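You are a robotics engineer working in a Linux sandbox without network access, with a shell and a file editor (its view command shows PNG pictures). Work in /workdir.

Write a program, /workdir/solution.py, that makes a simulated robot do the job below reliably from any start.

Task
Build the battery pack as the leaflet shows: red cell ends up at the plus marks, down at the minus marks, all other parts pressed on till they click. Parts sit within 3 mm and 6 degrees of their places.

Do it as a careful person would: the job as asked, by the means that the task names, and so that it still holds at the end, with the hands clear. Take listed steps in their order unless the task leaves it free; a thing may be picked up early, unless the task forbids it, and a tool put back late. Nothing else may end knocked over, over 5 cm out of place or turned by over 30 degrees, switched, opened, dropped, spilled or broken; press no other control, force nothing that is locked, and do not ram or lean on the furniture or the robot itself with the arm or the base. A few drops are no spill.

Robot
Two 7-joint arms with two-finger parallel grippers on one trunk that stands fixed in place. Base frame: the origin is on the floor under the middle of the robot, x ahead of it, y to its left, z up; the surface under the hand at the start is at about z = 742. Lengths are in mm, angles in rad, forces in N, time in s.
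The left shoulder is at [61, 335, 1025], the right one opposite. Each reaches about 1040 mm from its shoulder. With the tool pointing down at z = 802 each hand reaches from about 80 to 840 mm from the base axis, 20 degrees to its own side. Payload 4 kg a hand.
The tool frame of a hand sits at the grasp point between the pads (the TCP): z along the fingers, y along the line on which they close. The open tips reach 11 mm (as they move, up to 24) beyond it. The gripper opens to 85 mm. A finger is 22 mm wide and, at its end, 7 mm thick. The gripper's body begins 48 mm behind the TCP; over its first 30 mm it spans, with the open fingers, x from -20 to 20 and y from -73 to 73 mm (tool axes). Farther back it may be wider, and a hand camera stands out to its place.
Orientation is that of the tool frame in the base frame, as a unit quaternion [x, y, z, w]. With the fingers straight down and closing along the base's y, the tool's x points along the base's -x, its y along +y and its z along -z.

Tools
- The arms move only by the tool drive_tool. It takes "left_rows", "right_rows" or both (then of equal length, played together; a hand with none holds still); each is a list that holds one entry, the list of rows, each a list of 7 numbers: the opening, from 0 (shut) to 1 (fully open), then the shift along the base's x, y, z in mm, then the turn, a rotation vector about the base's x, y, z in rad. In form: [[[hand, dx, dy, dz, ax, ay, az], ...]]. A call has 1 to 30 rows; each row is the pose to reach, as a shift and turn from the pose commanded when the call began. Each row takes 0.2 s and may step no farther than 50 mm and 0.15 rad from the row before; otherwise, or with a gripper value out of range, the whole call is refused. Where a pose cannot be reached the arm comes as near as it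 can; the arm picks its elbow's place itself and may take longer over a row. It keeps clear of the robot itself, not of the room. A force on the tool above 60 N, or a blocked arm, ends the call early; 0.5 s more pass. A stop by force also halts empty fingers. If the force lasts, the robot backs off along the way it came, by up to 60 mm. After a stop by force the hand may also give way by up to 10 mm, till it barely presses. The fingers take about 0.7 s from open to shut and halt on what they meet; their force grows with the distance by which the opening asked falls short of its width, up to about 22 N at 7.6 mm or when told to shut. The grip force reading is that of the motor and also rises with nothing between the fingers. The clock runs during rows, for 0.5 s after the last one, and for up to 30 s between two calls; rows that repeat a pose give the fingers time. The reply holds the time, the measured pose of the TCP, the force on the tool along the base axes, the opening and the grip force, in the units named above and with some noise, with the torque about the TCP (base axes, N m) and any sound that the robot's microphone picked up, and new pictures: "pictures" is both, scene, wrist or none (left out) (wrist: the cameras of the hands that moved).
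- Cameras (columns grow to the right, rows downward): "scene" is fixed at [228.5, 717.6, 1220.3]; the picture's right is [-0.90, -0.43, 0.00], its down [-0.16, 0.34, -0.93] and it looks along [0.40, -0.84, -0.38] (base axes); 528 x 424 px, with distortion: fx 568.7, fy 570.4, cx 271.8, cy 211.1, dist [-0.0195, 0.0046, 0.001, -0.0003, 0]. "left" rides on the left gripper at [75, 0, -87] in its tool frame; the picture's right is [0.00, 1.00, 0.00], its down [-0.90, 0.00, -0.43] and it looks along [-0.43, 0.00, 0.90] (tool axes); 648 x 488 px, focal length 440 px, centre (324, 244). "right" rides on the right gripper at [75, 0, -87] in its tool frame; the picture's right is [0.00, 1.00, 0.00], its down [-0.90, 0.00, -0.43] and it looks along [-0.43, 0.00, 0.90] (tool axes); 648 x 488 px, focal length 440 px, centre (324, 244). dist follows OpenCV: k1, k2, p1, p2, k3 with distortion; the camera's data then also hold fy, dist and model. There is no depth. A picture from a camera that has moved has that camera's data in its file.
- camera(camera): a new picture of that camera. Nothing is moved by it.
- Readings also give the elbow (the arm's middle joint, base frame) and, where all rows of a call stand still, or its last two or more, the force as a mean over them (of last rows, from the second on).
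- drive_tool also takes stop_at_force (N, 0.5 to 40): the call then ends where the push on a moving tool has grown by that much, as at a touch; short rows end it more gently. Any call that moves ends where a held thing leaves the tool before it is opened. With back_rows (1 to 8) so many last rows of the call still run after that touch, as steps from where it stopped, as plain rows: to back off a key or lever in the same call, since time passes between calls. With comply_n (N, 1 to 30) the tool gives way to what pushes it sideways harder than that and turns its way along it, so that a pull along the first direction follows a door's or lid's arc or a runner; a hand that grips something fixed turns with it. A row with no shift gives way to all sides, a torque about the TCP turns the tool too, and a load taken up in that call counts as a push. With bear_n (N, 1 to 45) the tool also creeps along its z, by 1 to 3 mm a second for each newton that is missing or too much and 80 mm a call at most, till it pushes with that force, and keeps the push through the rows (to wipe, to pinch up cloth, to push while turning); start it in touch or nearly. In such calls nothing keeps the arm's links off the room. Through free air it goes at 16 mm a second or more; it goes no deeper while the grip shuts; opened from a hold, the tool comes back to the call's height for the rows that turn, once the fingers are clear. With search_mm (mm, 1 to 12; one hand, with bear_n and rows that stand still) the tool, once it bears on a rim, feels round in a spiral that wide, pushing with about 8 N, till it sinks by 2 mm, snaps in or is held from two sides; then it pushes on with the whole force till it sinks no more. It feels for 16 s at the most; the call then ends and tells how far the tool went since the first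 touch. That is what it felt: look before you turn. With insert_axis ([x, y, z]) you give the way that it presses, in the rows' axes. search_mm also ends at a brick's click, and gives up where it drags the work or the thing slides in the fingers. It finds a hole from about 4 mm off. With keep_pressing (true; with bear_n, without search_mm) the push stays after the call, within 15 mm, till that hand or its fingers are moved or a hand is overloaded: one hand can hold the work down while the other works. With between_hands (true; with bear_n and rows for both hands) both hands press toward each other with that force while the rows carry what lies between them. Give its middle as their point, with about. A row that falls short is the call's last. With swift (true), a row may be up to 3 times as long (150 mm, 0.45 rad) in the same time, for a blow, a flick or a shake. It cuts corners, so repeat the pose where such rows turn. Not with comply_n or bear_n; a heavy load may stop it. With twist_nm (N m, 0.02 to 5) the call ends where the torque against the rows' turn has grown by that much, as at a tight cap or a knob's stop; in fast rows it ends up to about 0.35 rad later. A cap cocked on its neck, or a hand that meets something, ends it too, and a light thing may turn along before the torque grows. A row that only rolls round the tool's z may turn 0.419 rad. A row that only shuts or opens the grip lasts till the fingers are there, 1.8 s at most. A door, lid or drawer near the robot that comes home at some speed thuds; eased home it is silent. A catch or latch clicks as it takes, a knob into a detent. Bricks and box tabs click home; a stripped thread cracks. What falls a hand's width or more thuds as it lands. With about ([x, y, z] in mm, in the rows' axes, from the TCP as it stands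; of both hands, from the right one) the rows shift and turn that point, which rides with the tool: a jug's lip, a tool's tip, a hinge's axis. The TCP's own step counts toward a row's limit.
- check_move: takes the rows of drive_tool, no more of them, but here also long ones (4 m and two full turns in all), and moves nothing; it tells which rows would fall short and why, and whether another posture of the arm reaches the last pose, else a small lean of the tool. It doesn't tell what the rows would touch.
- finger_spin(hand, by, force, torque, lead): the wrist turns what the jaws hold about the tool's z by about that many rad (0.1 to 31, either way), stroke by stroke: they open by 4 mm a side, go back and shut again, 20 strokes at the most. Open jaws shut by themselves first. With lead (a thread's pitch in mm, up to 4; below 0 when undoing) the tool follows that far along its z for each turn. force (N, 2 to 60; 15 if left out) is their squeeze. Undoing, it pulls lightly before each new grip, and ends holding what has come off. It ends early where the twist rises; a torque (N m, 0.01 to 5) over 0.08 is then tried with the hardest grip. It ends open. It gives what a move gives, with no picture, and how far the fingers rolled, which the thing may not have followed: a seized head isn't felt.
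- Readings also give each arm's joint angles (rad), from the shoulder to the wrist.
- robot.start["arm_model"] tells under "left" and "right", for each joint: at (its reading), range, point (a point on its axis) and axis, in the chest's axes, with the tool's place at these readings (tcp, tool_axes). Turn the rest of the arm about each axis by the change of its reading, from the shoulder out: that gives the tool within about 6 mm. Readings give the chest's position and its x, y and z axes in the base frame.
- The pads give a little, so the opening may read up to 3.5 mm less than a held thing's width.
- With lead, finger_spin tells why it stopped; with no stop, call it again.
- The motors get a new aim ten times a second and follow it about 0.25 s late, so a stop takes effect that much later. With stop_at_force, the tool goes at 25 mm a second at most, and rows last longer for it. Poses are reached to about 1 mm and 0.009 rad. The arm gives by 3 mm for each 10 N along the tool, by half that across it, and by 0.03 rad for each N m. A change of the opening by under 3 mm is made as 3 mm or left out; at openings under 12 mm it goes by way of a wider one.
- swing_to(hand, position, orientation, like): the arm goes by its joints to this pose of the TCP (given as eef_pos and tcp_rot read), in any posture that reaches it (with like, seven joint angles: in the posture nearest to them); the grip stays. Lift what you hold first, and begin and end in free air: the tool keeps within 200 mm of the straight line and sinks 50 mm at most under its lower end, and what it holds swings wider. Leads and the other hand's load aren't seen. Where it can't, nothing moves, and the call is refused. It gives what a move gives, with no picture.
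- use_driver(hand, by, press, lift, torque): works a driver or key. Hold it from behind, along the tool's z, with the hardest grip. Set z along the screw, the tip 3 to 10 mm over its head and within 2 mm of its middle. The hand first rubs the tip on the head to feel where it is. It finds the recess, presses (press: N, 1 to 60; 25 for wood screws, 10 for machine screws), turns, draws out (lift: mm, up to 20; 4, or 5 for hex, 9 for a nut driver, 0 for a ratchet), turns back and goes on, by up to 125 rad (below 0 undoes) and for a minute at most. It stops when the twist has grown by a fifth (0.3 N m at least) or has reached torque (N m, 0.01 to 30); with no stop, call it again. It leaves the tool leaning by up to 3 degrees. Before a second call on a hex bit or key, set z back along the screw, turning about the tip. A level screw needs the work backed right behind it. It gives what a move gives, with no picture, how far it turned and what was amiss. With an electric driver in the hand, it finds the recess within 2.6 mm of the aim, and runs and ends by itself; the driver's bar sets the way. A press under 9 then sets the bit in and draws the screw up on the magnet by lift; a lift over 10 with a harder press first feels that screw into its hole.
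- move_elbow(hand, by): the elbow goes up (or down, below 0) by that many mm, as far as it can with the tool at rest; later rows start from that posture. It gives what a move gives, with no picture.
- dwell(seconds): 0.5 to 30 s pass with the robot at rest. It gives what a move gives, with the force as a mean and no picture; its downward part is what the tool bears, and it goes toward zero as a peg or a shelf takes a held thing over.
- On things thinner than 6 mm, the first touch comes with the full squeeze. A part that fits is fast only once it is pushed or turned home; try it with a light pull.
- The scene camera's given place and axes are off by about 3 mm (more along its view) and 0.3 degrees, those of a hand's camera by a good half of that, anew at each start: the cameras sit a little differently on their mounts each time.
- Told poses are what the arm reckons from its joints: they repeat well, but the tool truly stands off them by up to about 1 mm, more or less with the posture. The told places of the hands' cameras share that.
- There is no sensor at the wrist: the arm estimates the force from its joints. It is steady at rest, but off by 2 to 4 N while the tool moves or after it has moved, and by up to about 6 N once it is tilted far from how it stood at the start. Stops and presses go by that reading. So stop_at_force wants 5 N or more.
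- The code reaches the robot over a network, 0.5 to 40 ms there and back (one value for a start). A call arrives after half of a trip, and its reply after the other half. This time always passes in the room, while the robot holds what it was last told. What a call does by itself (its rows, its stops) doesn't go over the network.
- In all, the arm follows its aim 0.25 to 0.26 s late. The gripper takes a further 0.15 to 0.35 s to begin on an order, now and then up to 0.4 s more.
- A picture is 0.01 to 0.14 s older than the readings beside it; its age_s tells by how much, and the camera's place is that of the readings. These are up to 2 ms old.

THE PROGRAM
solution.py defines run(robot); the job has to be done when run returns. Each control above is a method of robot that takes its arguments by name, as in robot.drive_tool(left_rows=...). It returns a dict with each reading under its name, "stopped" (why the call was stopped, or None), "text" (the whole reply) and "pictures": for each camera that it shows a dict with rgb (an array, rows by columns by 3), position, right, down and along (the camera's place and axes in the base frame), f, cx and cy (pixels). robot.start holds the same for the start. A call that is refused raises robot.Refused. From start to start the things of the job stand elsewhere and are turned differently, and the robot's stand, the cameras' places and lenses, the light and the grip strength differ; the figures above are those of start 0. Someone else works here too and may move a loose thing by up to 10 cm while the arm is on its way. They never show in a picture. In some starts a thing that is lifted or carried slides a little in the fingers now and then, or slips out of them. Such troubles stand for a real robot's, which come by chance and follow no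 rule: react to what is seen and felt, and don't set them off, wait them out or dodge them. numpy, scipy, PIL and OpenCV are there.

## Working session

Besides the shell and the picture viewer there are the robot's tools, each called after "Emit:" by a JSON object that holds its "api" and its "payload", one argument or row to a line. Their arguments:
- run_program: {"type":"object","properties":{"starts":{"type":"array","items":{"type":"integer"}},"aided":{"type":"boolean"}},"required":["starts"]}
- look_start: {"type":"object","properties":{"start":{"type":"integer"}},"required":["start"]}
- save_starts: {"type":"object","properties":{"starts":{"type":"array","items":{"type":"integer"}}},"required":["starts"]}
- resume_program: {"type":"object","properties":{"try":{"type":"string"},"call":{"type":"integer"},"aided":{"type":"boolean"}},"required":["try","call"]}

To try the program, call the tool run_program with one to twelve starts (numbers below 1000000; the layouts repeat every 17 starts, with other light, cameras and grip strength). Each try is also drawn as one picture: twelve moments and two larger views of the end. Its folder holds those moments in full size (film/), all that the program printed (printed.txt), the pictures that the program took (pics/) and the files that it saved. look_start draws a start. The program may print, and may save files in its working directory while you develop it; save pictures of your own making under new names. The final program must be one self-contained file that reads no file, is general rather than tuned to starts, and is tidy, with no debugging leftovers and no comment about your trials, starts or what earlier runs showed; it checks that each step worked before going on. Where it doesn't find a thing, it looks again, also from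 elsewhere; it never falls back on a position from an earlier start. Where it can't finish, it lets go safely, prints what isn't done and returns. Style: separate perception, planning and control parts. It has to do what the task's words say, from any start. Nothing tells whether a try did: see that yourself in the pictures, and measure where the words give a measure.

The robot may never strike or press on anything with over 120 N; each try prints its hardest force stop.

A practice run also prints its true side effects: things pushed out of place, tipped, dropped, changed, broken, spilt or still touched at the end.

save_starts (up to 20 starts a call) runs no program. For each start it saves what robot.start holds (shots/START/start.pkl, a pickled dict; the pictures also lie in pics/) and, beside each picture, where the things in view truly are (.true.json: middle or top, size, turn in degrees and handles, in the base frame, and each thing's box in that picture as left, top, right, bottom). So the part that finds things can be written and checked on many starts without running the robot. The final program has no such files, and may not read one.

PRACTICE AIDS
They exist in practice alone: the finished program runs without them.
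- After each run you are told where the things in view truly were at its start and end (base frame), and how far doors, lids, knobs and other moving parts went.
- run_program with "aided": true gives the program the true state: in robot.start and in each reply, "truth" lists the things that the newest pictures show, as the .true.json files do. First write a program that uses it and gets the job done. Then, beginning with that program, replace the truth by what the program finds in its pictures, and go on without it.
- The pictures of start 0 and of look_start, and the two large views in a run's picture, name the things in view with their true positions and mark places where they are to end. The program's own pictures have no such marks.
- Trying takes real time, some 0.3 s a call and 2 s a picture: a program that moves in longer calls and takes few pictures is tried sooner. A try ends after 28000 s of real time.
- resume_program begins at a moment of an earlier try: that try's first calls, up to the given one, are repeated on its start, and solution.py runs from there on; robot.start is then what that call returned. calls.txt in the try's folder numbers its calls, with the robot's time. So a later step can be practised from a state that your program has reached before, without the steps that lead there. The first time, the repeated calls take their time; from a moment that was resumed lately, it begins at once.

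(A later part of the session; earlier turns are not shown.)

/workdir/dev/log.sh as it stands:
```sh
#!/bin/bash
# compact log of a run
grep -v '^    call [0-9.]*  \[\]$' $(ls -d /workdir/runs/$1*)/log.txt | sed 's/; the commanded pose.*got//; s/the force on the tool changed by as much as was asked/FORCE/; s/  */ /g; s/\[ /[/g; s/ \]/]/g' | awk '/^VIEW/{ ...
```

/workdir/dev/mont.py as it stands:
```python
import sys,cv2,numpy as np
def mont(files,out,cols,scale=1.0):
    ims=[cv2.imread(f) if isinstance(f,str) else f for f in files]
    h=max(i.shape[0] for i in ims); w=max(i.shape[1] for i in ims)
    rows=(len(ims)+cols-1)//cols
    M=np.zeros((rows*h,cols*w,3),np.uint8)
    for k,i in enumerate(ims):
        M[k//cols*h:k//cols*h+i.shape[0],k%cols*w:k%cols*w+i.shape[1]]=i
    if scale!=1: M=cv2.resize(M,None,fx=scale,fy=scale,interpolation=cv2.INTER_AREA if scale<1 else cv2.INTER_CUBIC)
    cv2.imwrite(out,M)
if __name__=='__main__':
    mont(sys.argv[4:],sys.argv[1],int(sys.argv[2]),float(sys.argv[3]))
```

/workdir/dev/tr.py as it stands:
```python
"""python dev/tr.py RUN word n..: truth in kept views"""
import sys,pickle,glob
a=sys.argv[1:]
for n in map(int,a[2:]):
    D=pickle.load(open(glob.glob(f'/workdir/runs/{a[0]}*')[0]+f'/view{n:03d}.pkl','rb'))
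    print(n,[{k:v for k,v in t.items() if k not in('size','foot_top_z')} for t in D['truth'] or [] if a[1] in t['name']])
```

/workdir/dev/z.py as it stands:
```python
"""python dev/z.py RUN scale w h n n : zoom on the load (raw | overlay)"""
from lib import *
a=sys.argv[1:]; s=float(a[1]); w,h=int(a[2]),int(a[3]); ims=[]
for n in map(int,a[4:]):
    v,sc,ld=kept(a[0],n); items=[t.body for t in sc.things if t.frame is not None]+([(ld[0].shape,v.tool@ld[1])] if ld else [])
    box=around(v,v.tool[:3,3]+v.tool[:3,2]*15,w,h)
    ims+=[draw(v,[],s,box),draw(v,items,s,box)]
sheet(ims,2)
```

View /workdir/runs/032_start14/film.png

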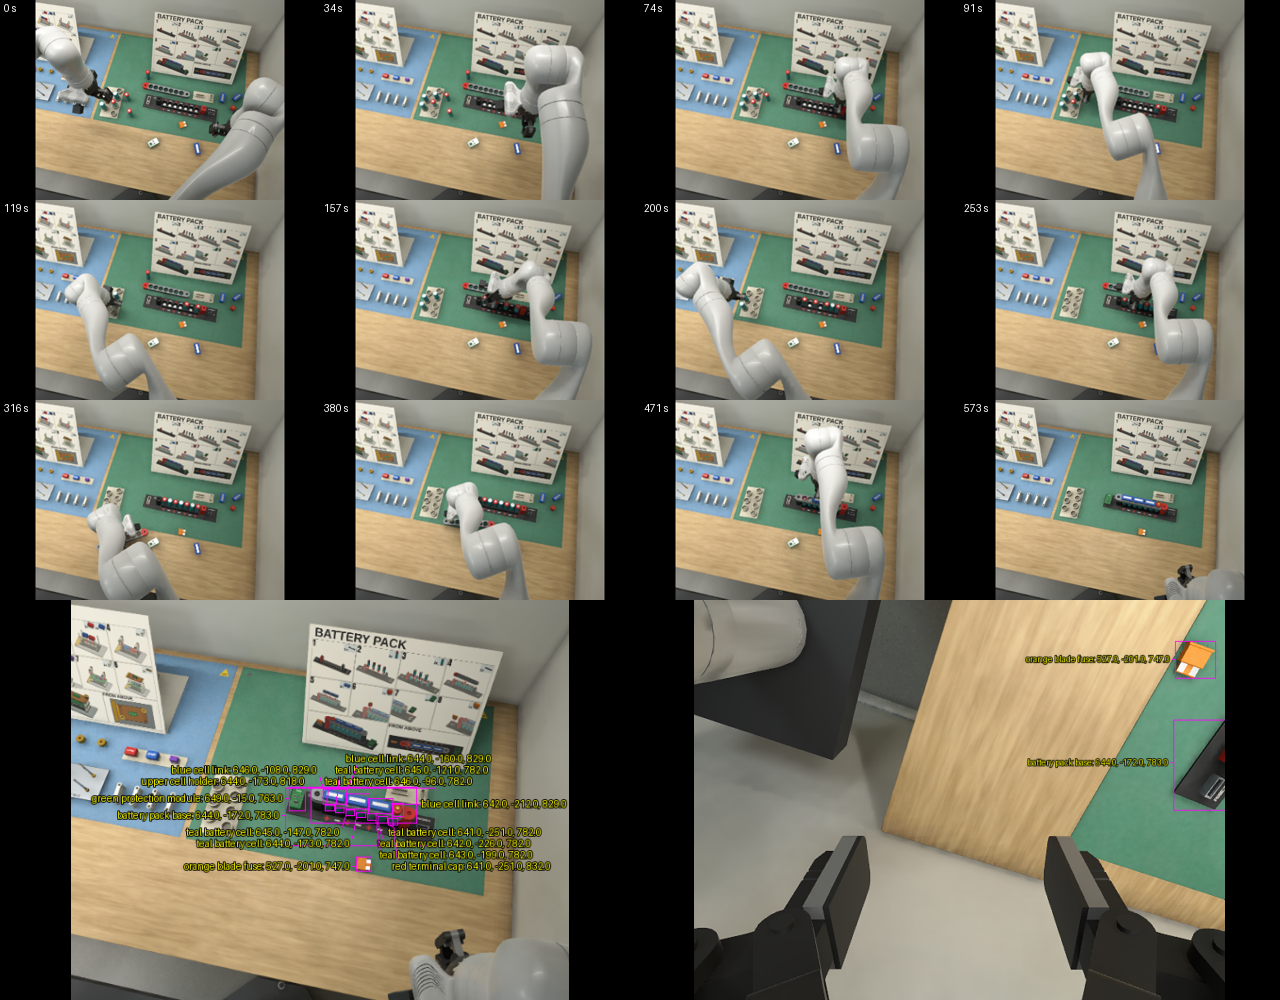

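```bash
cd /workdir && dev/log.sh 032_start12 | sed -n '/^V1[01] /,/^V21 /p' | grep -v "^lag\|FORCE" | cut -c1-150; dev/log.sh 032_start13 | sed -n '/^V120 /,/^V123 /p' | cut -c1-150; python dev/tr.py 032_start13 fuse 121; python dev/z.py 032_start12 1.5 300 250 12 13; cp dev/m1.png dev/m2.png; python dev/z.py 032_start13 1.5 300 250 121 122; python dev/mont.py dev/m3.png 2 1 dev/m2.png dev/m1.png
```

```text
V10 in hand cell [0.5 -0.2 0.4] [0. -1.3 -0.1] found 0.82 len 608
set down [0.4 0.3 0.6] [-0.8 -0.1 3.9]
PLAN a cell with its red end up [392. -248. 751.] right seats 15.6 9
V11 track cell [-0.8 0.5 -0.1] [-0.1 -0. -0.5] found 0.74 len 523
grip 20.7 servo [-0.5 -0.1 0.2] [0.4 -1.2 2.1]
V12 in hand cell [-1.1 -0.2 0.] [-0.1 0.2 -0.1] found 0.69 len 415
track base [0.2 -1.1 -0.2] [-0.1 -0.1 0.2] found 0.92 len 2125
V13 in hand cell [3. -0.2 6.] [-0. 12.1 -0.] found 0.85 len 332
track base [0. -0. -0.1] [0. -0.1 -0.1] found 0.91 len 2870
ended [1.5 0.2 15.9] [-1.7 0.4 2.1] clicks 0
V14 in hand cell [0.7 -0. -0.9] [-0. -0.3 -0.] found 0.78 len 333
track base [-0.2 0.2 0.4] [-0. -0. 0.] found 0.94 len 3050
ended [0.5 1. 16.6] [-1.6 0.3 2.6] clicks 0
V15 in hand cell [0.9 0. -1.2] [0. -0.3 0.] found 0.79 len 340
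track base [0. -0.1 0.2] [0. 0. 0.] found 0.94 len 3065
ended [0.1 0.6 16.3] [-2. 1.2 3.8] clicks 0
V16 in hand cell [0.8 0.2 -0.9] [0. -0.3 0.] found 0.79 len 336
track base [0.1 0.2 -0.1] [0. -0. 0.] found 0.94 len 3015
ended [0.5 0. 16.9] [-0.6 0.8 2.] clicks 0
V17 in hand cell [0.9 0. -1.1] [0. -0.3 0.] found 0.79 len 340
track base [-0.1 -0.3 -0.] [-0. -0. 0.] found 0.93 len 3135
ended [0. 1.1 16.1] [-3.4 -0.6 2.2] clicks 0
TROUBLE a cell with its red end up would not go in
V18 in hand cell [-0.2 0.3 0.4] [0.1 -0.3 0.1] found 0.87 len 326
set down [-0.1 0.2 -1.5] [-3. -1.2 2.7]
PLAN a cell with its red end up [320. 192. 775.] right seats 1.7 7
V19 track cell [12.8 -8.3 0.] [0. 0. -2.6] found 0.73 len 298
TROUBLE the cell is not where it was
PLAN a cell with its red end up [333. 184. 775.] right seats 1.7 7
V20 track cell [0.1 -0.3 -0.] [-0. -0. -0.2] found 0.75 len 282
grip 20.7 servo [-0.4 0.1 -0.1] [-1.6 -0.8 1.9]
V21 in hand cell [0.5 -0.5 0.] [-0.1 0.2 -0.] found 0.90 len 482
V120 track fuse [1.1 -0.1 0.] [-0. 0. -0.2] found 0.66 len 334
grip 30.8 servo [-0.4 -0.4 -0.1] [-3.8 0.2 2.5]
V121 in hand fuse [5.1 0.2 5.3] [-0. 12.5 0.] found 0.73 len 512
track base [-1. 0.3 -0.3] [-0.1 0.3 -0.] found 0.60 len 2620
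TROUBLE the fuse has slid too far in the fingers
V122 in hand fuse [0.8 0.5 -4.4] [-0. 1.8 0.] found 0.55 len 569
 call 1229.0 stopped in row 13 (right hand): FORCE []
set down [0.2 -0. 0.3] [-1.2 0.4 1.4]
PLAN the fuse [700. 32. 747.] right seats 16.2 1
V123 track fuse [0.1 -1. 0.] [-0. 0. -0.1] found 0.49 len 328
121 [{'name': 'orange blade fuse', 'centre': [577.0, -46.0, 851.0], 'yaw': 50.0, 'tilt': 2}, {'name': 'fuse stand', 'centre': [773.0, -227.0, 750.0], 'yaw': 0.0, 'tilt': 0}]
```

View /workdir/dev/m3.png

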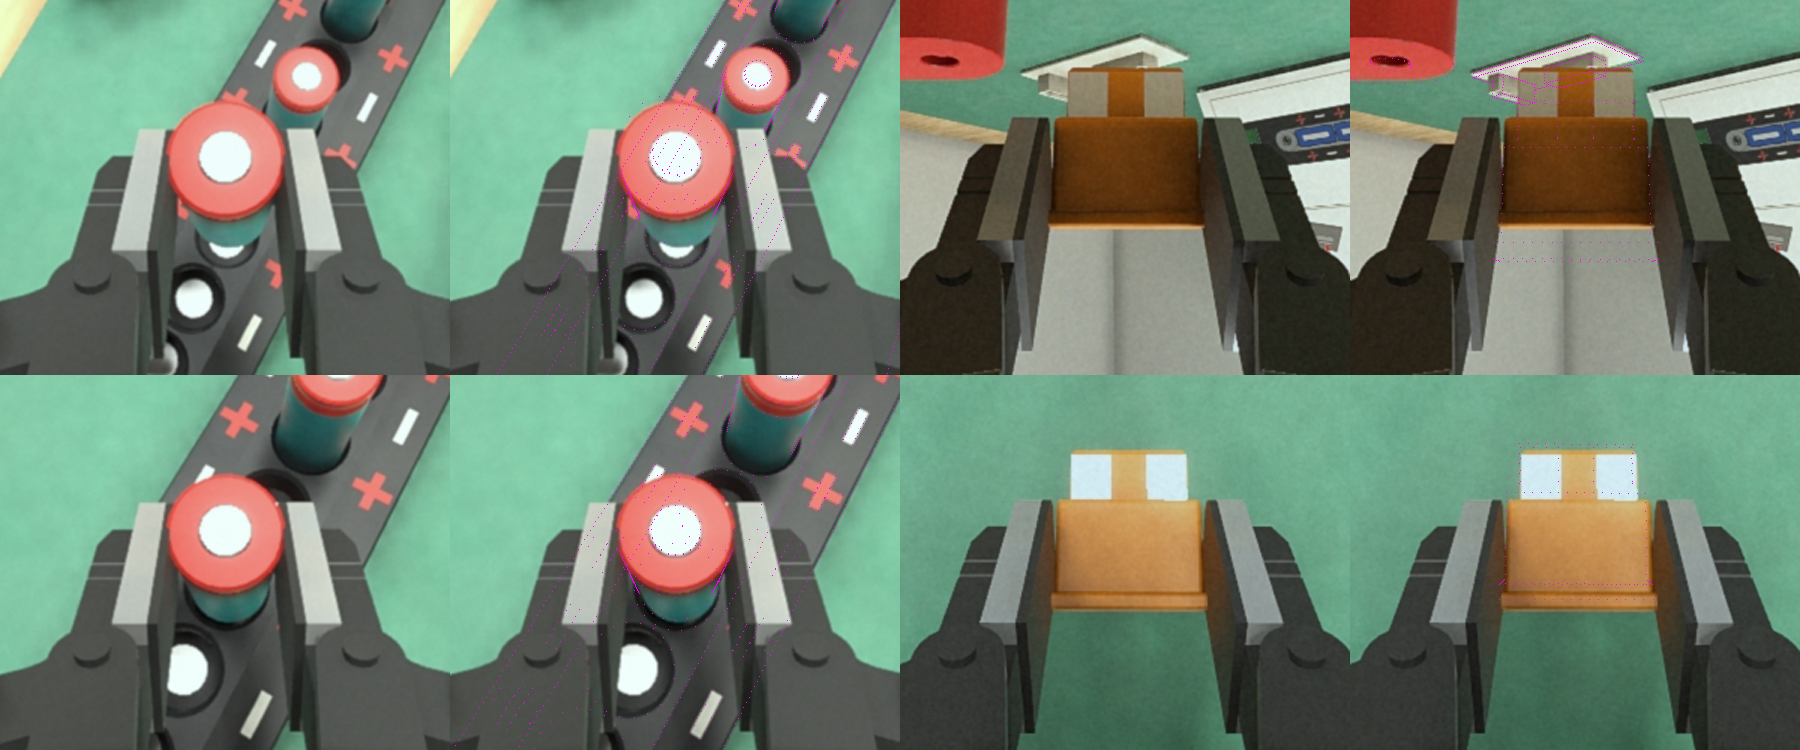

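```bash
cd /workdir; cat dev/make.sh; wc -l src/*; cat src/a_head.py src/b_shapes.py
```

```text
#!/bin/bash
cd /workdir && cat src/[a-h]_*.py > solution.py && python -m py_compile solution.py && wc -l solution.py
   203 src/a_head.py
   113 src/b_shapes.py
   340 src/c_vision.py
   351 src/d_scene.py
   168 src/e_arm.py
   270 src/f_plan.py
    71 src/g_rig.py
   423 src/h_build.py
  1939 total
"""Builds the seven-cell battery pack of the leaflet with a two-armed robot.

The file has five parts: geometry, the shapes of the things, perception (finding those
shapes in the hand cameras' pictures), planning (grasps, postures, paths) and control.
Lengths are in mm, angles in rad, and a pose is a 4 x 4 matrix.
"""
import copy
import itertools
import math
import re
from contextlib import contextmanager, suppress
from dataclasses import dataclass, replace
from functools import lru_cache

import cv2
import numpy as np
from scipy.sparse.csgraph import dijkstra
from scipy.spatial.transform import Rotation

HANDS = ("left", "right")
UP = np.array([0.0, 0.0, 1.0])
TABLE_Z = 741.0     # between the bare top and the 2 mm mat on it


class Trouble(Exception):
    """A step did not work."""


def LOG(*words):
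    with open('log.txt', 'a') as file:
        print(*words, file=file)


def KEEP(builder, view, count=[0]):
    import pickle
    count[0] += 1
    LOG('VIEW', count[0])
    pickle.dump({'shot': builder.rig.last_shot, 'mount': {h: c.mount for h, c in builder.cameras.items()}, 'gains': view.gains, 'start': {k: builder.rig.robot.start[k] for k in ('arm_model', 'chest position', 'chest axes')}, 'hand': builder.rig.last_hand, 'truth': builder.rig.truth,
                 'things': [(t.kind.name, t.frame) for t in builder.scene.things], 'seated': [(s.kind.name, s.frame) for s in SEATS if s in builder.scene.seated],
                 'room': (builder.scene.room.mat_low, builder.scene.room.mat_high, builder.scene.room.fixtures[2][1]),
                 'load': builder.load and (builder.load.thing.kind.name, builder.load.frame)}, open('view%03d.pkl' % count[0], 'wb'))


# ======================================================================================
# Geometry
# ======================================================================================

def pose(position=(0, 0, 0), rotation=np.eye(3)):
    result = np.eye(4)
    result[:3, :3] = rotation
    result[:3, 3] = position
    return result


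def turn(axis, degrees):
    """The pose that turns about the axis "x", "y" or "z"."""
    return pose(rotation=Rotation.from_euler(axis, degrees, degrees=True).as_matrix())


def shift(x=0.0, y=0.0, z=0.0):
    return pose((x, y, z))


def inverse(frame):
    return pose(-frame[:3, :3].T @ frame[:3, 3], frame[:3, :3].T)


def carry(frame, points):
    """Points given in a frame (or in a stack of frames), in the frame's parent."""
    return points @ np.swapaxes(frame[..., :3, :3], -1, -2) + frame[..., None, :3, 3]


def unit(vectors):
    return vectors / np.maximum(np.linalg.norm(vectors, axis=-1, keepdims=True), 1e-9)


def rotation_between(start, end):
    return Rotation.from_matrix(end[:3, :3] @ start[:3, :3].T).as_rotvec()


def nudged(frame, twists, pivot, axes=np.eye(3)):
    """The frame shifted and turned about its point `pivot` by twists given in `axes`."""
    twists = np.asarray(twists, float)
    spin = Rotation.from_rotvec(twists[..., 3:] @ axes.T).as_matrix()
    result = np.zeros(twists.shape[:-1] + (4, 4))
    result[..., :3, :3] = spin @ frame[:3, :3]
    result[..., :3, 3] = (frame[:3, :3] @ pivot + frame[:3, 3] + twists[..., :3] @ axes.T
                          - result[..., :3, :3] @ pivot)
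    result[..., 3, 3] = 1.0
    return result


def spread(shape, first, second):
    """How far a shape's points lie apart, at most, in two poses."""
    return np.linalg.norm(carry(first, shape.corners) - carry(second, shape.corners), axis=1).max()


class Solid:
    """A convex prism of one paint, with rounded edges. A print is a thin one that has no bulk."""

    def __init__(self, outline, low, high, paint, rounding=0.0, is_print=False):
        outline = np.asarray(outline, float)
        count = len(outline)
        here = np.arange(count)
        after = (here + 1) % count
        sides = outline[after] - outline
        self.paint, self.rounding, self.is_print = paint, rounding, is_print
        self.corners = np.vstack([np.c_[outline, np.full(count, z)] for z in (low, high)])
        self.normals = np.vstack([unit(np.c_[sides[:, 1], -sides[:, 0], np.zeros(count)]),
                                  -UP, UP])
        self.edges = np.vstack([np.c_[here, after, here, np.full(count, count)],
                                np.c_[here + count, after + count, here, np.full(count, count + 1)],
                                np.c_[after, after + count, here, after]])

    def placed(self, frame):
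        moved = copy.copy(self)
        moved.corners, moved.normals = carry(frame, self.corners), self.normals @ frame[:3, :3].T
        return moved

    def surface(self, spacing):
        """Evenly spread points on the faces, with their normals and areas."""
        count = len(self.corners) // 2
        points, normals, areas = [], [], []
        faces = [[i, (i + 1) % count, (i + 1) % count + count, i + count] for i in range(count)]
        faces += [list(range(count)), list(range(count, 2 * count))]
        for face, normal in zip(faces, self.normals):
            ring = self.corners[face]
            along = unit(ring[1] - ring[0])
            axes = np.array([along, np.cross(normal, along)])
            flat = (ring - ring[0]) @ axes.T
            size = np.ptp(flat, axis=0)
            steps = np.maximum(np.round(size / spacing), 1).astype(int)
            grid = (np.mgrid[:steps[0], :steps[1]].reshape(2, -1).T + 0.5) * size / steps
            grid += flat.min(axis=0)
            contour = flat.astype(np.float32)
            grid = grid[[cv2.pointPolygonTest(contour, tuple(p), False) >= 0 for p in grid]]
            points.append(ring[0] + grid @ axes)
            normals.append(np.tile(normal, (len(grid), 1)))
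            areas.append(np.full(len(grid), cv2.contourArea(contour) / max(len(grid), 1)))
        return np.vstack(points), np.vstack(normals), np.concatenate(areas)


def block(x0, x1, y0, y1, z0, z1, paint, **finish):
    return Solid([(x0, y0), (x1, y0), (x1, y1), (x0, y1)], z0, z1, paint, **finish)


def drum(radius, z0, z1, paint, x=0.0, y=0.0, **finish):
    angles = np.arange(20) * math.pi / 10
    outline = 1.008 * radius * np.c_[np.cos(angles), np.sin(angles)] + (x, y)
    return Solid(outline, z0, z1, paint, **finish)


class Shape:
    """A rigid thing made of solids."""

    def __init__(self, solids, spacing=4.0):
        self.solids, self.spacing = solids, spacing
        self.paints = np.array([s.paint for s in solids])
        self.roundings = np.array([s.rounding for s in solids])
        self.bulky = np.array([not s.is_print for s in solids])
        self.normals = np.vstack([s.normals for s in solids])
        self.offsets = np.concatenate([(s.corners @ s.normals.T).max(axis=0) for s in solids])
        self.first_face = np.cumsum([0] + [len(s.normals) for s in solids[:-1]])
        first_corner = np.cumsum([0] + [len(s.corners) for s in solids[:-1]])
        self.corners = np.vstack([s.corners for s in solids])
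        self.edges = np.vstack([
            np.c_[s.edges + (c, c, f, f), np.full(len(s.edges), index)]
            for index, (s, c, f) in enumerate(zip(solids, first_corner, self.first_face))])
        self.middles = np.array([s.corners.mean(axis=0) for s in solids])
        self.centre = (self.corners.min(axis=0) + self.corners.max(axis=0)) / 2
        self.radius = np.linalg.norm(self.corners - self.centre, axis=1).max()
        self._skin = None

    def gaps(self, points):
        """How far points lie outside each solid (below zero: inside)."""
        return np.maximum.reduceat(points @ self.normals.T - self.offsets, self.first_face, axis=-1)

    def cast(self, eye, rays):
        """For unit rays from one point: the distance to the first solid met, and its index."""
        depth, index = np.full(len(rays), np.inf), np.full(len(rays), -1)
        near = np.linalg.norm(np.cross(rays, self.centre - eye), axis=1) < self.radius
        if near.any():
            slope = (rays[near] @ self.normals.T).astype(np.float32)
            slope[slope == 0] = 1e-9
            reach = (self.offsets - self.normals @ eye).astype(np.float32) / slope
            enter = np.maximum.reduceat(np.where(slope < 0, reach, -np.inf), self.first_face, axis=1)
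            leave = np.minimum.reduceat(np.where(slope > 0, reach, np.inf), self.first_face, axis=1)
            enter[(enter > leave) | (enter < 0)] = np.inf
            depth[near] = enter.min(axis=1)
            index[near] = np.where(np.isfinite(depth[near]), enter.argmin(axis=1), -1)
        return depth, index

    @property
    def skin(self):
        """Points on the outer surface: places, normals, areas and paints."""
        if self._skin is None:
            pieces = [(*s.surface(self.spacing / 2 if s.is_print else self.spacing), s.paint)
                      for s in self.solids]
            points, normals, areas = (np.concatenate([p[k] for p in pieces]) for k in range(3))
            paints = np.concatenate([np.full(len(p[0]), p[3]) for p in pieces])
            bare = (self.gaps(points + 0.03 * normals).min(axis=1) > 0) & (areas > 1.0)
            self._skin = points[bare], normals[bare], areas[bare], paints[bare]
        return self._skin


# ======================================================================================
# The shapes of the things
# ======================================================================================

DARK, LIGHT, GREY, RED, ORANGE, TEAL, BLUE, BOARD, GOLD, MAT, CLUTTER, ANY = range(12)

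SOCKET_X = 26.0 * np.arange(-3, 4)      # along the base, from its red post to its black one
FILM = 0.1                              # thickness given to a print


def patch(x0, x1, y0, y1, z, paint):
    return block(x0, x1, y0, y1, z, z + FILM, paint, is_print=True)


def spot(radius, z, paint, x=0.0, y=0.0):
    return drum(radius, z, z + FILM, paint, x, y, is_print=True)


def base_solids():
    solids = [block(-177, 179.5, -33.6, 33.6, 0, 4, DARK), block(-93.5, 93.5, -15.5, 15.5, 4, 20, DARK),
              block(-117, -95, -12, 12, 4, 66, RED), drum(3.7, 66, 83, RED, -106),
              block(95, 117, -12, 12, 4, 66, DARK), drum(5.2, 66, 83, DARK, 106),
              block(-165, -135, -5, 5, 4, 17, GREY),
              block(151, 165, -20, 4, 4, 17, LIGHT),
              block(151, 165, 6, 20, 4, 17, LIGHT)]
    for index, x in enumerate(SOCKET_X):
        solids.append(spot(12.3, 20, ANY, x))
        for y in (-25, 25):
            if index % 2:
                solids.append(patch(x - 6.5, x + 6.5, y - 1.75, y + 1.75, 4, LIGHT))
            else:
                solids += [patch(x - 6.5, x + 6.5, y - 1.75, y + 1.75, 4, RED),
                           patch(x - 1.75, x + 1.75, y + 1.75, y + 6.5, 4, RED),
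                           patch(x - 1.75, x + 1.75, y - 6.5, y - 1.75, 4, RED)]
    return solids


def holder_solids():
    arc = np.linspace(-math.pi / 2, math.pi / 2, 11)
    end = np.vstack([[(93.5, -15.5)], np.c_[105.5 + 15.5 * np.cos(arc), 15.5 * np.sin(arc)], [(93.5, 15.5)]])
    solids = [Solid(-end, 0, 18, RED), Solid(end, 0, 18, GREY), block(-93.5, 93.5, -15.5, 15.5, 0, 18, GREY)]
    for z in (-FILM, 18):
        solids += [spot(11.2, z, ANY, x) for x in SOCKET_X]
        solids += [spot(4.7, z, ANY, -106), spot(6.0, z, ANY, 106)]
    return solids


RACK_HOLES = [(x, -24.0) for x in (-60, -20, 20, 60)] + [(x, 24.0) for x in (-40, 0, 40)]

BASE = Shape(base_solids(), spacing=9.0)
HOLDER = Shape(holder_solids(), spacing=6.0)
CELL = Shape([drum(10.5, -35, 25.3, TEAL, rounding=1.2), drum(10.5, 25.3, 34, RED, rounding=0.3),
              drum(4.3, 34, 35, LIGHT), spot(8.7, -35 - FILM, LIGHT)], spacing=5.0)
LINK = Shape([block(-25, 25, -11.3, 11.3, 10, 22, BLUE, rounding=1.2), block(-18.2, 18.2, -4, 4, 22, 23, LIGHT),
              drum(10.7, 0, 10, ANY, -13), drum(10.7, 0, 10, ANY, 13)], spacing=3.5)
CAP = Shape([drum(12, 10, 22, RED, rounding=0.6), drum(10.7, 0, 10, ANY), drum(4.8, 22, 27.5, ANY),
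             drum(4.8, 27.5, 29, GOLD, rounding=0.5)], spacing=3.0)
MODULE = Shape([block(-15, 15, -25, 25, 8, 20, BOARD, rounding=1.2), block(-4, 4, -17.2, 1, 0, 8, LIGHT),
                block(-4, 4, 9, 17.2, 0, 8, LIGHT), patch(-7, 7, -21.3, -17, 20, LIGHT),
                patch(-5, 5, 8.5, 16.8, 20, DARK), patch(-9.5, -3.5, -4.5, -0.5, 20, DARK),
                patch(1.8, 7.8, -4.5, -0.5, 20, DARK)], spacing=3.0)
FUSE = Shape([block(-14.4, 14.4, -4, 4, 10.5, 29, ORANGE, rounding=0.6),
              block(-15.5, 15.5, -5, 5, 29, 32, ORANGE, rounding=0.8), block(-12, 12, -1.5, 1.5, 0, 10.5, ORANGE, rounding=0.3),
              *(block(x, x + 8.1, y, y + FILM, 0.7, 10.5, ANY, is_print=True)
                for x in (-11.8, 3.7) for y in (-1.5 - FILM, 1.5))], spacing=3.0)
RACK = Shape([block(-80, 80, -44, 44, 0, 4, LIGHT)]
             + [drum(14, 4, 20, LIGHT, x, y) for x, y in RACK_HOLES]
             + [spot(11.5, 20, ANY, x, y) for x, y in RACK_HOLES], spacing=9.0)
STAND = Shape([block(-24, 24, -51.5, 51.5, 0, 3, LIGHT), block(-7, 7, -3, 35, 3, 13, LIGHT),
               block(-15, 15, -42, -32, 3, 16, LIGHT)], spacing=6.0)
SIDEWAYS = pose(rotation=np.array([[0.0, 0, 1], [1, 0, 0], [0, 1, 0]]))     # outlines in y and z
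LEAFLET = Shape([Solid([(-96.5, 0), (-93, 0), (46, 262), (43, 264)], -210, 210, CLUTTER).placed(SIDEWAYS),
                 Solid([(-90, 0), (96, 0), (45, 255)], -203, 203, ANY).placed(SIDEWAYS),
                 patch(-210, 210, -150, -97, 0, MAT), patch(-260, -210, -150, 0, 0, MAT),
                 patch(210, 260, -150, 0, 0, MAT)], spacing=22.0)


def tip_reach(width):
    """How far the fingertips stand beyond the TCP at an opening."""
    return 10.8 + 0.92 * (math.sqrt(57.15 ** 2 - (width / 2 - 4.6) ** 2) - 42.8)


def bar(start, end, radius):
    """The outline of a straight bar between two points."""
    along = radius * unit(np.subtract(end, start))
    across = np.array([-along[1], along[0]])
    return [start - along - across, end + along - across, end + along + across, start - along + across]


def pad_solids(width):
    tip, bevel = tip_reach(width), 3.0
    outline = [(-11, tip - 38), (11, tip - 38), (11, tip - bevel), (11 - bevel, tip),
               (bevel - 11, tip), (-11, tip - bevel)]
    pad = Solid(outline, -width / 2 - 6.6, -width / 2, ANY).placed(turn("x", 90))
    return [pad, pad.placed(turn("z", 180))]


@lru_cache(maxsize=64)
def gripper_shape(width):
    """The hand in its tool frame, with its linkage, body and cameras."""
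    tip, half = tip_reach(width), width / 2
    knuckle, crank = np.array([half + 26, tip - 52]), np.array([62.5, -67 - 0.33 * width])
    back = block(-7.5, 7.5, half + 6.6, half + 13.5, tip - 42, tip - 6.5, ANY)
    finger = [block(-13.5, 13.5, half + 1, half + 14, tip - 52, tip - 39, ANY),
              Solid(bar(knuckle, crank, 6.5), -13.5, 13.5, ANY).placed(SIDEWAYS),
              Solid(bar(np.array([half + 10, tip - 46]), knuckle, 6), -13.5, 13.5, ANY).placed(SIDEWAYS),
              Solid(bar(np.array([half + 3, tip - 58]), np.array([13.0, -86]), 6.5), -19, 19, ANY).placed(SIDEWAYS)]
    body = [Solid([(-42, -95), (42, -95), (42, -78), (16, -48), (-16, -48), (-42, -78)], -19, 19, ANY).placed(SIDEWAYS),
            drum(40, -250, -88, ANY), block(-56, -32, -18, 18, -130, -86, ANY),
            block(38, 95, -18, 18, -120, -86, ANY), block(30, 88, -46, 46, -175, -120, ANY)]
    return Shape(pad_solids(width) + [s.placed(turn("z", side)) for s in [back, *finger] for side in (0, 180)] + body)
```

```bash
cd /workdir; cat src/c_vision.py
```

```text
# ======================================================================================
# Perception: pictures, and fitting a shape to them
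# ======================================================================================

MAT_TINT = np.array([0.645, 1.0, 0.825])
PAINT_WEIGHT = {DARK: 0.25, LIGHT: 0.6, GREY: 0.5, RED: 1.5, CLUTTER: 0.4, ANY: 0.0}
SIGHT_LINES = unit(np.array([(x, y, z) for x in range(-2, 3) for y in range(-2, 3)
                             for z in range(-2, 3) if max(abs(x), abs(y), abs(z)) == 2], float))


def ramp(values, zero, one):
    return np.clip((values - zero) / (one - zero), 0, 1)


def band(values, low_zero, low_one, high_one, high_zero):
    return ramp(values, low_zero, low_one) * ramp(values, high_zero, high_one)


def white_balance(rgb, gains):
    """Gains that give the green mat its own tint; the old ones where too little of it shows."""
    pixels = rgb[::4, ::4].reshape(1, -1, 3)
    hue, saturation, value = cv2.cvtColor(pixels * gains, cv2.COLOR_RGB2HSV)[0].T
    mat = (abs(hue - 149) < 19) & (abs(saturation - 0.35) < 0.1) & (abs(value - 0.58) < 0.33)
    if mat.mean() < 0.08:
        return gains
    tint = np.median(pixels[0, mat] / pixels[0, mat, 1:2], axis=0)
    return (MAT_TINT / tint).astype(np.float32)


def paint_maps(rgb):
    """How well each pixel fits each paint, from 0 to 1."""
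    hue, saturation, value = cv2.split(cv2.cvtColor(rgb, cv2.COLOR_RGB2HSV))
    hue = (hue + 30) % 360 - 30
    saturation = saturation * value / np.maximum(value, 0.2)
    neutral = ramp(saturation, 0.27, 0.17)
    maps = np.zeros(hue.shape + (ANY + 1,), np.float32)
    maps[..., DARK] = neutral * ramp(value, 0.62, 0.42)
    maps[..., LIGHT] = neutral * ramp(value, 0.32, 0.55)
    maps[..., GREY] = neutral * ramp(value, 0.18, 0.32)
    maps[..., RED] = band(hue, -25, -12, 12, 21) * ramp(saturation, 0.25, 0.42)
    maps[..., ORANGE] = band(hue, 16, 24, 42, 50) * ramp(saturation, 0.48, 0.58)
    maps[..., GOLD] = band(hue, 18, 28, 58, 70) * ramp(saturation, 0.2, 0.4)
    maps[..., TEAL] = band(hue, 158, 166, 193, 201) * ramp(saturation, 0.32, 0.44)
    glare = ramp(value, 0.45, 0.75)
    maps[..., BLUE] = band(hue, 200, 210, 235, 245) * ramp(saturation + 0.17 * glare, 0.38, 0.47)
    maps[..., BOARD] = (band(hue, 70, 90, 140, 146) * ramp(saturation + 0.08 * glare, 0.12, 0.22)
                        + band(hue, 140, 146, 150, 157) * ramp(saturation, 0.46, 0.54))
    maps[..., MAT] = band(hue, 138, 145, 157, 163) * band(saturation, 0.22, 0.28, 0.44, 0.5)
    wood = band(hue, 20, 27, 50, 62) * band(saturation, 0.22, 0.29, 0.5, 0.58)
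    maps[..., CLUTTER] = 1 - np.maximum(maps[..., MAT], wood)
    return maps


class View:
    """One picture of a hand camera, with what is known about that hand."""

    def __init__(self, shot, mount, gains):
        picture, self.tool = shot.picture, shot.tool
        rgb = picture["rgb"].astype(np.float32) / 255
        self.gains = white_balance(rgb, gains)
        self.rgb = cv2.GaussianBlur(rgb * self.gains, (0, 0), 0.6)
        self.maps = paint_maps(self.rgb)
        self.size = np.array(rgb.shape[1::-1])
        self.focal, self.centre = picture["f"], np.array([picture["cx"], picture["cy"]]) - 0.5
        axes = Rotation.from_matrix(np.array([picture[k] for k in ("right", "down", "along")]).T).as_matrix()
        camera = self.tool @ mount @ inverse(self.tool) @ pose(picture["position"], axes)
        self.eye, self.axes = camera[:3, 3], camera[:3, :3]
        self.lens = np.vstack([np.c_[self.focal * np.eye(2), self.centre], UP]) @ inverse(camera)[:3]
        self.hand = gripper_shape(round(shot.width, 1))
        self.hidden = self.cover(self.hand, self.tool, grow=3)
        self.hidden[[0, -1]] = self.hidden[:, [0, -1]] = True
        self.claim([])

    def claim(self, things, afresh=True):
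        """Notes for each pixel the depth and the paint of the known thing that it shows."""
        if afresh:
            self.depth = np.where(self.hidden, 0, np.inf).astype(np.float32)
            self.paint = np.full(self.hidden.shape, -1, np.int8)
        for shape, frame in things:
            rows, columns = 2 * np.array(np.nonzero(self.cover(shape, frame)[::2, ::2]))
            pixels = np.c_[columns, rows] + 0.5
            distance, paint = first_met(self, pixels, [(shape, frame)])
            depth = distance * (self.rays(pixels) @ self.axes[:, 2])
            nearer = depth < self.depth[rows, columns]
            for down, right in ((0, 0), (0, 1), (1, 0), (1, 1)):
                where = rows[nearer] + down, columns[nearer] + right
                self.depth[where], self.paint[where] = depth[nearer], paint[nearer]
        self.depth[self.hidden] = 0

    def project(self, points):
        local = (points - self.eye) @ self.axes
        depth = np.maximum(local[..., 2], 1e-3)
        return self.centre + self.focal * local[..., :2] / depth[..., None], depth

    def rays(self, pixels):
        return unit(np.c_[(pixels - self.centre) / self.focal, np.ones(len(pixels))]) @ self.axes.T

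    def on_level(self, pixels, height):
        """Where the pixels' rays meet a level plane."""
        rays = self.rays(pixels)
        return self.eye + rays * ((height - self.eye[2]) / np.minimum(rays[:, 2], -1e-3))[:, None]

    def inside(self, pixels, border=1):
        return ((pixels > border) & (pixels < self.size - 1 - border)).all(axis=-1)

    def frames(self, shape, frames):
        """Whether a thing may show in the picture, for a pose or a stack of poses."""
        pixels, depth = self.project(carry(frames, shape.centre[None])[..., 0, :])
        return self.inside(pixels, -1.3 * self.focal * shape.radius / depth[..., None]) & (depth > 20)

    def cover(self, shape, frame, grow=0):
        """The mask of the pixels that a thing fills."""
        mask = np.zeros(self.maps.shape[:2], np.uint8)
        for solid in shape.solids:
            pixels, depth = self.project(carry(frame, solid.corners))
            if not solid.is_print and (depth > 20).sum() > len(depth) / 2:
                hull = cv2.convexHull(np.clip(pixels[depth > 5], -9000, 9000).round().astype(np.int32))
                cv2.fillConvexPoly(mask, hull, 1)
        return cv2.dilate(mask, np.ones((2 * grow + 1,) * 2, np.uint8)) > 0

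    def sample(self, image, pixels):
        pixels = pixels.astype(np.float32)
        return cv2.remap(image, pixels[..., 0], pixels[..., 1], cv2.INTER_LINEAR,
                         borderMode=cv2.BORDER_REPLICATE)

    def fit_of(self, pixels, paints):
        columns, rows = np.moveaxis(np.clip(pixels + 0.5, 0, self.size - 1).astype(np.int32), -1, 0)
        return self.maps[rows, columns, paints]

    def evidence(self, frames, points, paints):
        """For points in each of a stack of frames: how well the picture fits their paints, and
        whether that is news, which it is if they are in sight and no known thing explains the paint."""
        matrices = (self.lens @ frames).astype(np.float32)
        across, down, depth = np.swapaxes(matrices[..., :3] @ points.T.astype(np.float32) + matrices[..., 3:], 0, 1)
        depth = np.maximum(depth, 1)
        columns = np.clip(across / depth + 0.5, 0, self.size[0] - 1).astype(np.int32)
        index = np.clip(down / depth + 0.5, 0, self.size[1] - 1).astype(np.int32) * int(self.size[0]) + columns
        return (self.maps.take(index * (ANY + 1) + paints),
                (self.depth.take(index) > depth - 3) & (self.paint.take(index) != paints))


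def exposure(shape):
    """For each sight line: which skin points the shape itself does not hide."""
    if not hasattr(shape, "exposed"):
        points = shape.skin[0]
        shape.exposed = np.zeros((len(SIGHT_LINES), len(points)), bool)
        for index, line in enumerate(SIGHT_LINES):
            eye = shape.centre + 10 * shape.radius * line
            distance = np.linalg.norm(points - eye, axis=1)
            shape.exposed[index] = shape.cast(eye, unit(points - eye))[0] > distance - 1.0
    return shape.exposed


def paint_score(shape, poses, views, count=None, strictness=1.0):
    """For each pose: the skin area seen in its own paint less `strictness` times that seen
    in another, and the area seen at all. Faces seen at a slant count for less."""
    points, normals, areas, paints = shape.skin
    weights = areas * np.array([PAINT_WEIGHT.get(p, 1.0) for p in paints])
    chosen = np.flatnonzero(weights)
    if count and count < len(chosen):
        marks = (np.arange(count) + 0.5) / count * weights.sum()
        chosen = np.searchsorted(np.cumsum(weights), marks)
        weights = np.full(len(weights), weights.sum() / count)
    points, normals, weights, paints = points[chosen], normals[chosen], weights[chosen], paints[chosen]
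    exposed = exposure(shape)[:, chosen]
    score, seen = np.zeros(len(poses)), np.zeros(len(poses))
    for view in views:
        near = np.flatnonzero(view.frames(shape, poses))
        for some in np.array_split(near, len(near) * len(points) // 100000 + 1) if len(near) else ():
            eyes = np.einsum("nij,ni->nj", poses[some, :3, :3], view.eye - poses[some, :3, 3])
            lines = unit(eyes - shape.centre)
            fit, news = view.evidence(poses[some], points, paints)
            area = np.maximum(lines @ normals.T - 0.15, 0) * weights * news
            area *= exposed[(lines @ SIGHT_LINES.T).argmax(axis=1)]
            score[some] += (area * (fit - strictness * (1 - fit))).sum(axis=1)
            seen[some] += area.sum(axis=1)
    return score, seen


def improve(shape, frame, views, scatter, strictness=1.0, rounds=7, tries=90, axes=np.eye(3)):
    """Raises the paint score by a random search that narrows as it goes."""
    random = np.random.default_rng(0)
    middle, scatter = np.zeros(6), np.array(scatter, float)
    for _ in range(rounds):
        twists = middle + scatter * random.standard_normal((tries, 6))
        twists[0] = middle
        score, _ = paint_score(shape, nudged(frame, twists, shape.centre, axes), views, 300, strictness)
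        best = twists[np.argsort(-score)[:tries // 7]]
        scatter = 0.35 * scatter + 0.65 * np.sqrt(((best - middle) ** 2).mean(axis=0))
        middle = best.mean(axis=0)
    return nudged(frame, middle, shape.centre, axes)


def first_met(view, pixels, things):
    """Distance to and paint of the first solid along the pixels' rays (-1 where there is none)."""
    rays = view.rays(pixels)
    depth, paint = np.full(len(rays), np.inf), np.full(len(rays), -1)
    for shape, frame in things:
        distance, index = shape.cast((view.eye - frame[:3, 3]) @ frame[:3, :3], rays @ frame[:3, :3])
        nearer = distance < depth
        depth[nearer], paint[nearer] = distance[nearer], shape.paints[index[nearer]]
    return depth, paint


def outline(shape, frame, view, others, spacing):
    """Points on the shape's visible paint borders: their places on the shape,
    their outward normals in the picture, and the paints inside and outside."""
    eye = (view.eye - frame[:3, 3]) @ frame[:3, :3]
    front = shape.normals @ eye > shape.offsets
    edges = shape.edges[front[shape.edges[:, 2]] != front[shape.edges[:, 3]]]
    pixels, depth = view.project(carry(frame, shape.corners))
    edges = edges[(depth[edges[:, 0]] > 25) & (depth[edges[:, 1]] > 25)]
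    spans = pixels[edges[:, 1]] - pixels[edges[:, 0]]
    lengths = np.linalg.norm(spans, axis=1)
    marks = np.arange(spacing / 2, lengths.sum(), spacing)
    which = np.searchsorted(np.cumsum(lengths), marks)
    share = ((np.cumsum(lengths)[which] - marks) / lengths[which])[:, None]
    points = share * shape.corners[edges[which, 0]] + (1 - share) * shape.corners[edges[which, 1]]
    normals = unit(spans[which] @ [[0, 1], [-1, 0]])
    pixels, _ = view.project(carry(frame, points))
    middles, _ = view.project(carry(frame, shape.middles[edges[which, 4]]))
    normals *= np.sign(((pixels - middles) * normals).sum(axis=1))[:, None]
    shown = view.inside(pixels, 4)
    points, normals, pixels, edges = (a[shown] for a in (points, normals, pixels, edges[which]))
    own = shape.paints[edges[:, 4]]
    things = [(shape, frame), *others]
    distance = np.linalg.norm(points - eye, axis=1)
    depth, _ = first_met(view, pixels, things)
    _, inner = first_met(view, pixels - 1.5 * normals, things)
    beyond, outer = first_met(view, pixels + 1.5 * normals, things)
    keep = (depth > distance - 1.0) & (inner == own) & (outer != own) & (beyond > distance - 4.0)
    first, second = shape.normals[edges[:, 2]], shape.normals[edges[:, 3]]
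    mitre = (first + second) / (1 + (first * second).sum(axis=1))[:, None]
    grazing = unit(np.cross(np.cross(first, second), points - eye))
    grazing *= np.sign((grazing * mitre).sum(axis=1))[:, None]
    points = points + shape.roundings[edges[:, 4], None] * (grazing - mitre)
    return points[keep], normals[keep], own[keep], np.where(outer[keep] < 0, ANY, outer[keep])


def find_borders(view, pixels, normals, inner, outer, reach):
    """How far along each normal the paint border really lies, and how sure that is."""
    steps = np.arange(-reach - 3, reach + 4)
    lines = pixels[:, None] + steps[:, None] * normals[:, None]
    colours = view.sample(view.rgb, lines)
    change = view.fit_of(lines, inner[:, None]) - view.fit_of(lines, outer[:, None])
    fall = (change[:, :-6] + change[:, 1:-5] - change[:, 5:-1] - change[:, 6:]) / 2
    fall = np.clip(fall, 0, 1) + np.where((inner == ANY) & np.isin(outer, (ANY, DARK, GREY)), 0.4, 0.05)[:, None]
    slope = np.linalg.norm(colours[:, 4:-2] - colours[:, 2:-4], axis=-1)
    best = (fall * np.sqrt(slope) * np.exp(-0.5 * (steps[3:-3] / reach) ** 2)).argmax(axis=1)
    rows = np.arange(len(best))
    local = colours[rows[:, None], best[:, None] + np.arange(7)]
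    contrast = local[:, 5] - local[:, 1]
    rise = np.maximum((np.diff(local, axis=1) * contrast[:, None]).sum(axis=-1), 0) ** 2 + 1e-12
    fine = (rise * np.arange(-2.5, 3)).sum(axis=1) / rise.sum(axis=1)
    sure = np.minimum(2 * fall[rows, best], 1) * ramp(np.linalg.norm(contrast, axis=1), 0.02, 0.1)
    return steps[3:-3][best] + fine, sure


@dataclass
class Fit:
    frame: np.ndarray
    found: float        # the share of the visible paint borders that lie where they should
    length: float       # of those borders, in pixels

    @property
    def merit(self):
        return self.found * self.length / (self.length + 25)


def fit_edges(shape, frame, views, doubt, others=(), axes=np.eye(3), reaches=(8, 5, 3, 2), hand=True):
    """Fits the shape's paint borders to the pictures. `doubt` tells how far the given pose may be
    off in `axes`; the other things, and the hand unless told otherwise, may hide the borders.
    Of several pictures each may be shifted by a few pixels, as the cameras' axes are not exact."""
    views = [view for view in views if view.frames(shape, frame)]
    start, doubt, slack = frame, np.asarray(doubt, float), 1.5 * (len(views) > 1)
    state = np.zeros(6 + 2 * len(views))
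    for reach in reaches:
        matches, length = [], 0
        for index, view in enumerate(views):
            spacing = np.clip(shape.radius * view.focal / np.linalg.norm(
                carry(frame, shape.centre[None])[0] - view.eye) / 30, 2.0, 5.0)
            points, normals, inner, outer = outline(
                shape, frame, view, [*others, (view.hand, view.tool)] if hand else others, spacing)
            if len(points) >= 4:
                slide = np.zeros((len(state) - 6, len(points)))
                slide[2 * index:2 * index + 2] = slack * normals.T
                pixels = view.project(carry(frame, points))[0] + normals * (state[6:] @ slide)[:, None]
                offset, sure = find_borders(view, pixels, normals, inner, outer, reach)
                matches.append((view, points, normals, pixels + offset[:, None] * normals, sure, slide))
                length += spacing * len(points)
        if not matches:
            return Fit(start, 0.0, 0)
        sure, slide = (np.hstack([match[k] for match in matches]) for k in (4, 5))
        for scale in (reach / 2, reach / 3, reach / 4):
            probes = nudged(start, (state[:6] + 1e-3 * np.eye(7, 6, -1)) * doubt, shape.centre, axes)
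            misses = np.hstack([((view.project(carry(probes, points))[0] - seen) * normals).sum(axis=-1)
                                for view, points, normals, seen, _, _ in matches]) + state[6:] @ slide
            slopes = np.vstack([(misses[1:] - misses[0]) / 1e-3, slide])
            weighted = slopes * 0.5 * sure / (1 + (misses[0] / scale) ** 2) ** 2
            step = np.linalg.solve(weighted @ slopes.T + np.eye(len(state)), -weighted @ misses[0] - state)
            state = state + step
        frame = nudged(start, state[:6] * doubt, shape.centre, axes)
    return Fit(frame, float(np.mean(sure * (abs(misses[0] + step @ slopes) < 1.3))), length)


@dataclass
class Shot:
    """A picture, with the pose and the opening of the hand that took it."""
    picture: dict
    tool: np.ndarray
    width: float


class HandCamera:
    """Turns one hand's shots into views."""

    def __init__(self):
        self.gains, self.mount = np.ones(3, np.float32), np.eye(4)

    def calibrate(self, shots):
        """Finds how the camera really sits on the hand from the dark pads, in shots with the hand open."""
        last = shots[-1]
        blend = np.mean([shot.picture["rgb"] for shot in shots], axis=0)
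        view = View(Shot({**last.picture, "rgb": blend}, last.tool, last.width), np.eye(4), self.gains)
        pads = Shape(pad_solids(last.width))
        points, normals, _, _ = outline(pads, last.tool, view, [(view.hand, last.tool)], 4.0)
        offsets = np.mgrid[-6:6.1:0.6, -6:6.1:0.6, -10:10.1:1].reshape(3, -1).T @ view.axes.T
        pixels, _ = view.project(carry(last.tool, points) + offsets[:, None])
        brightness = cv2.GaussianBlur(view.rgb.mean(axis=2), (0, 0), 1.5)
        contrast = view.sample(brightness, pixels + 2 * normals) - view.sample(brightness, pixels - 2 * normals)
        seen = fit_edges(pads, shift(*offsets[contrast.sum(axis=1).argmax()]) @ last.tool, [view],
                         [3, 3, 3, 1e-4, 1e-4, 0.005], axes=view.axes, reaches=(5, 3, 2), hand=False)
        self.mount = inverse(seen.frame) @ last.tool

    def view(self, shot):
        view = View(shot, self.mount, self.gains)
        self.gains = view.gains
        return view
```

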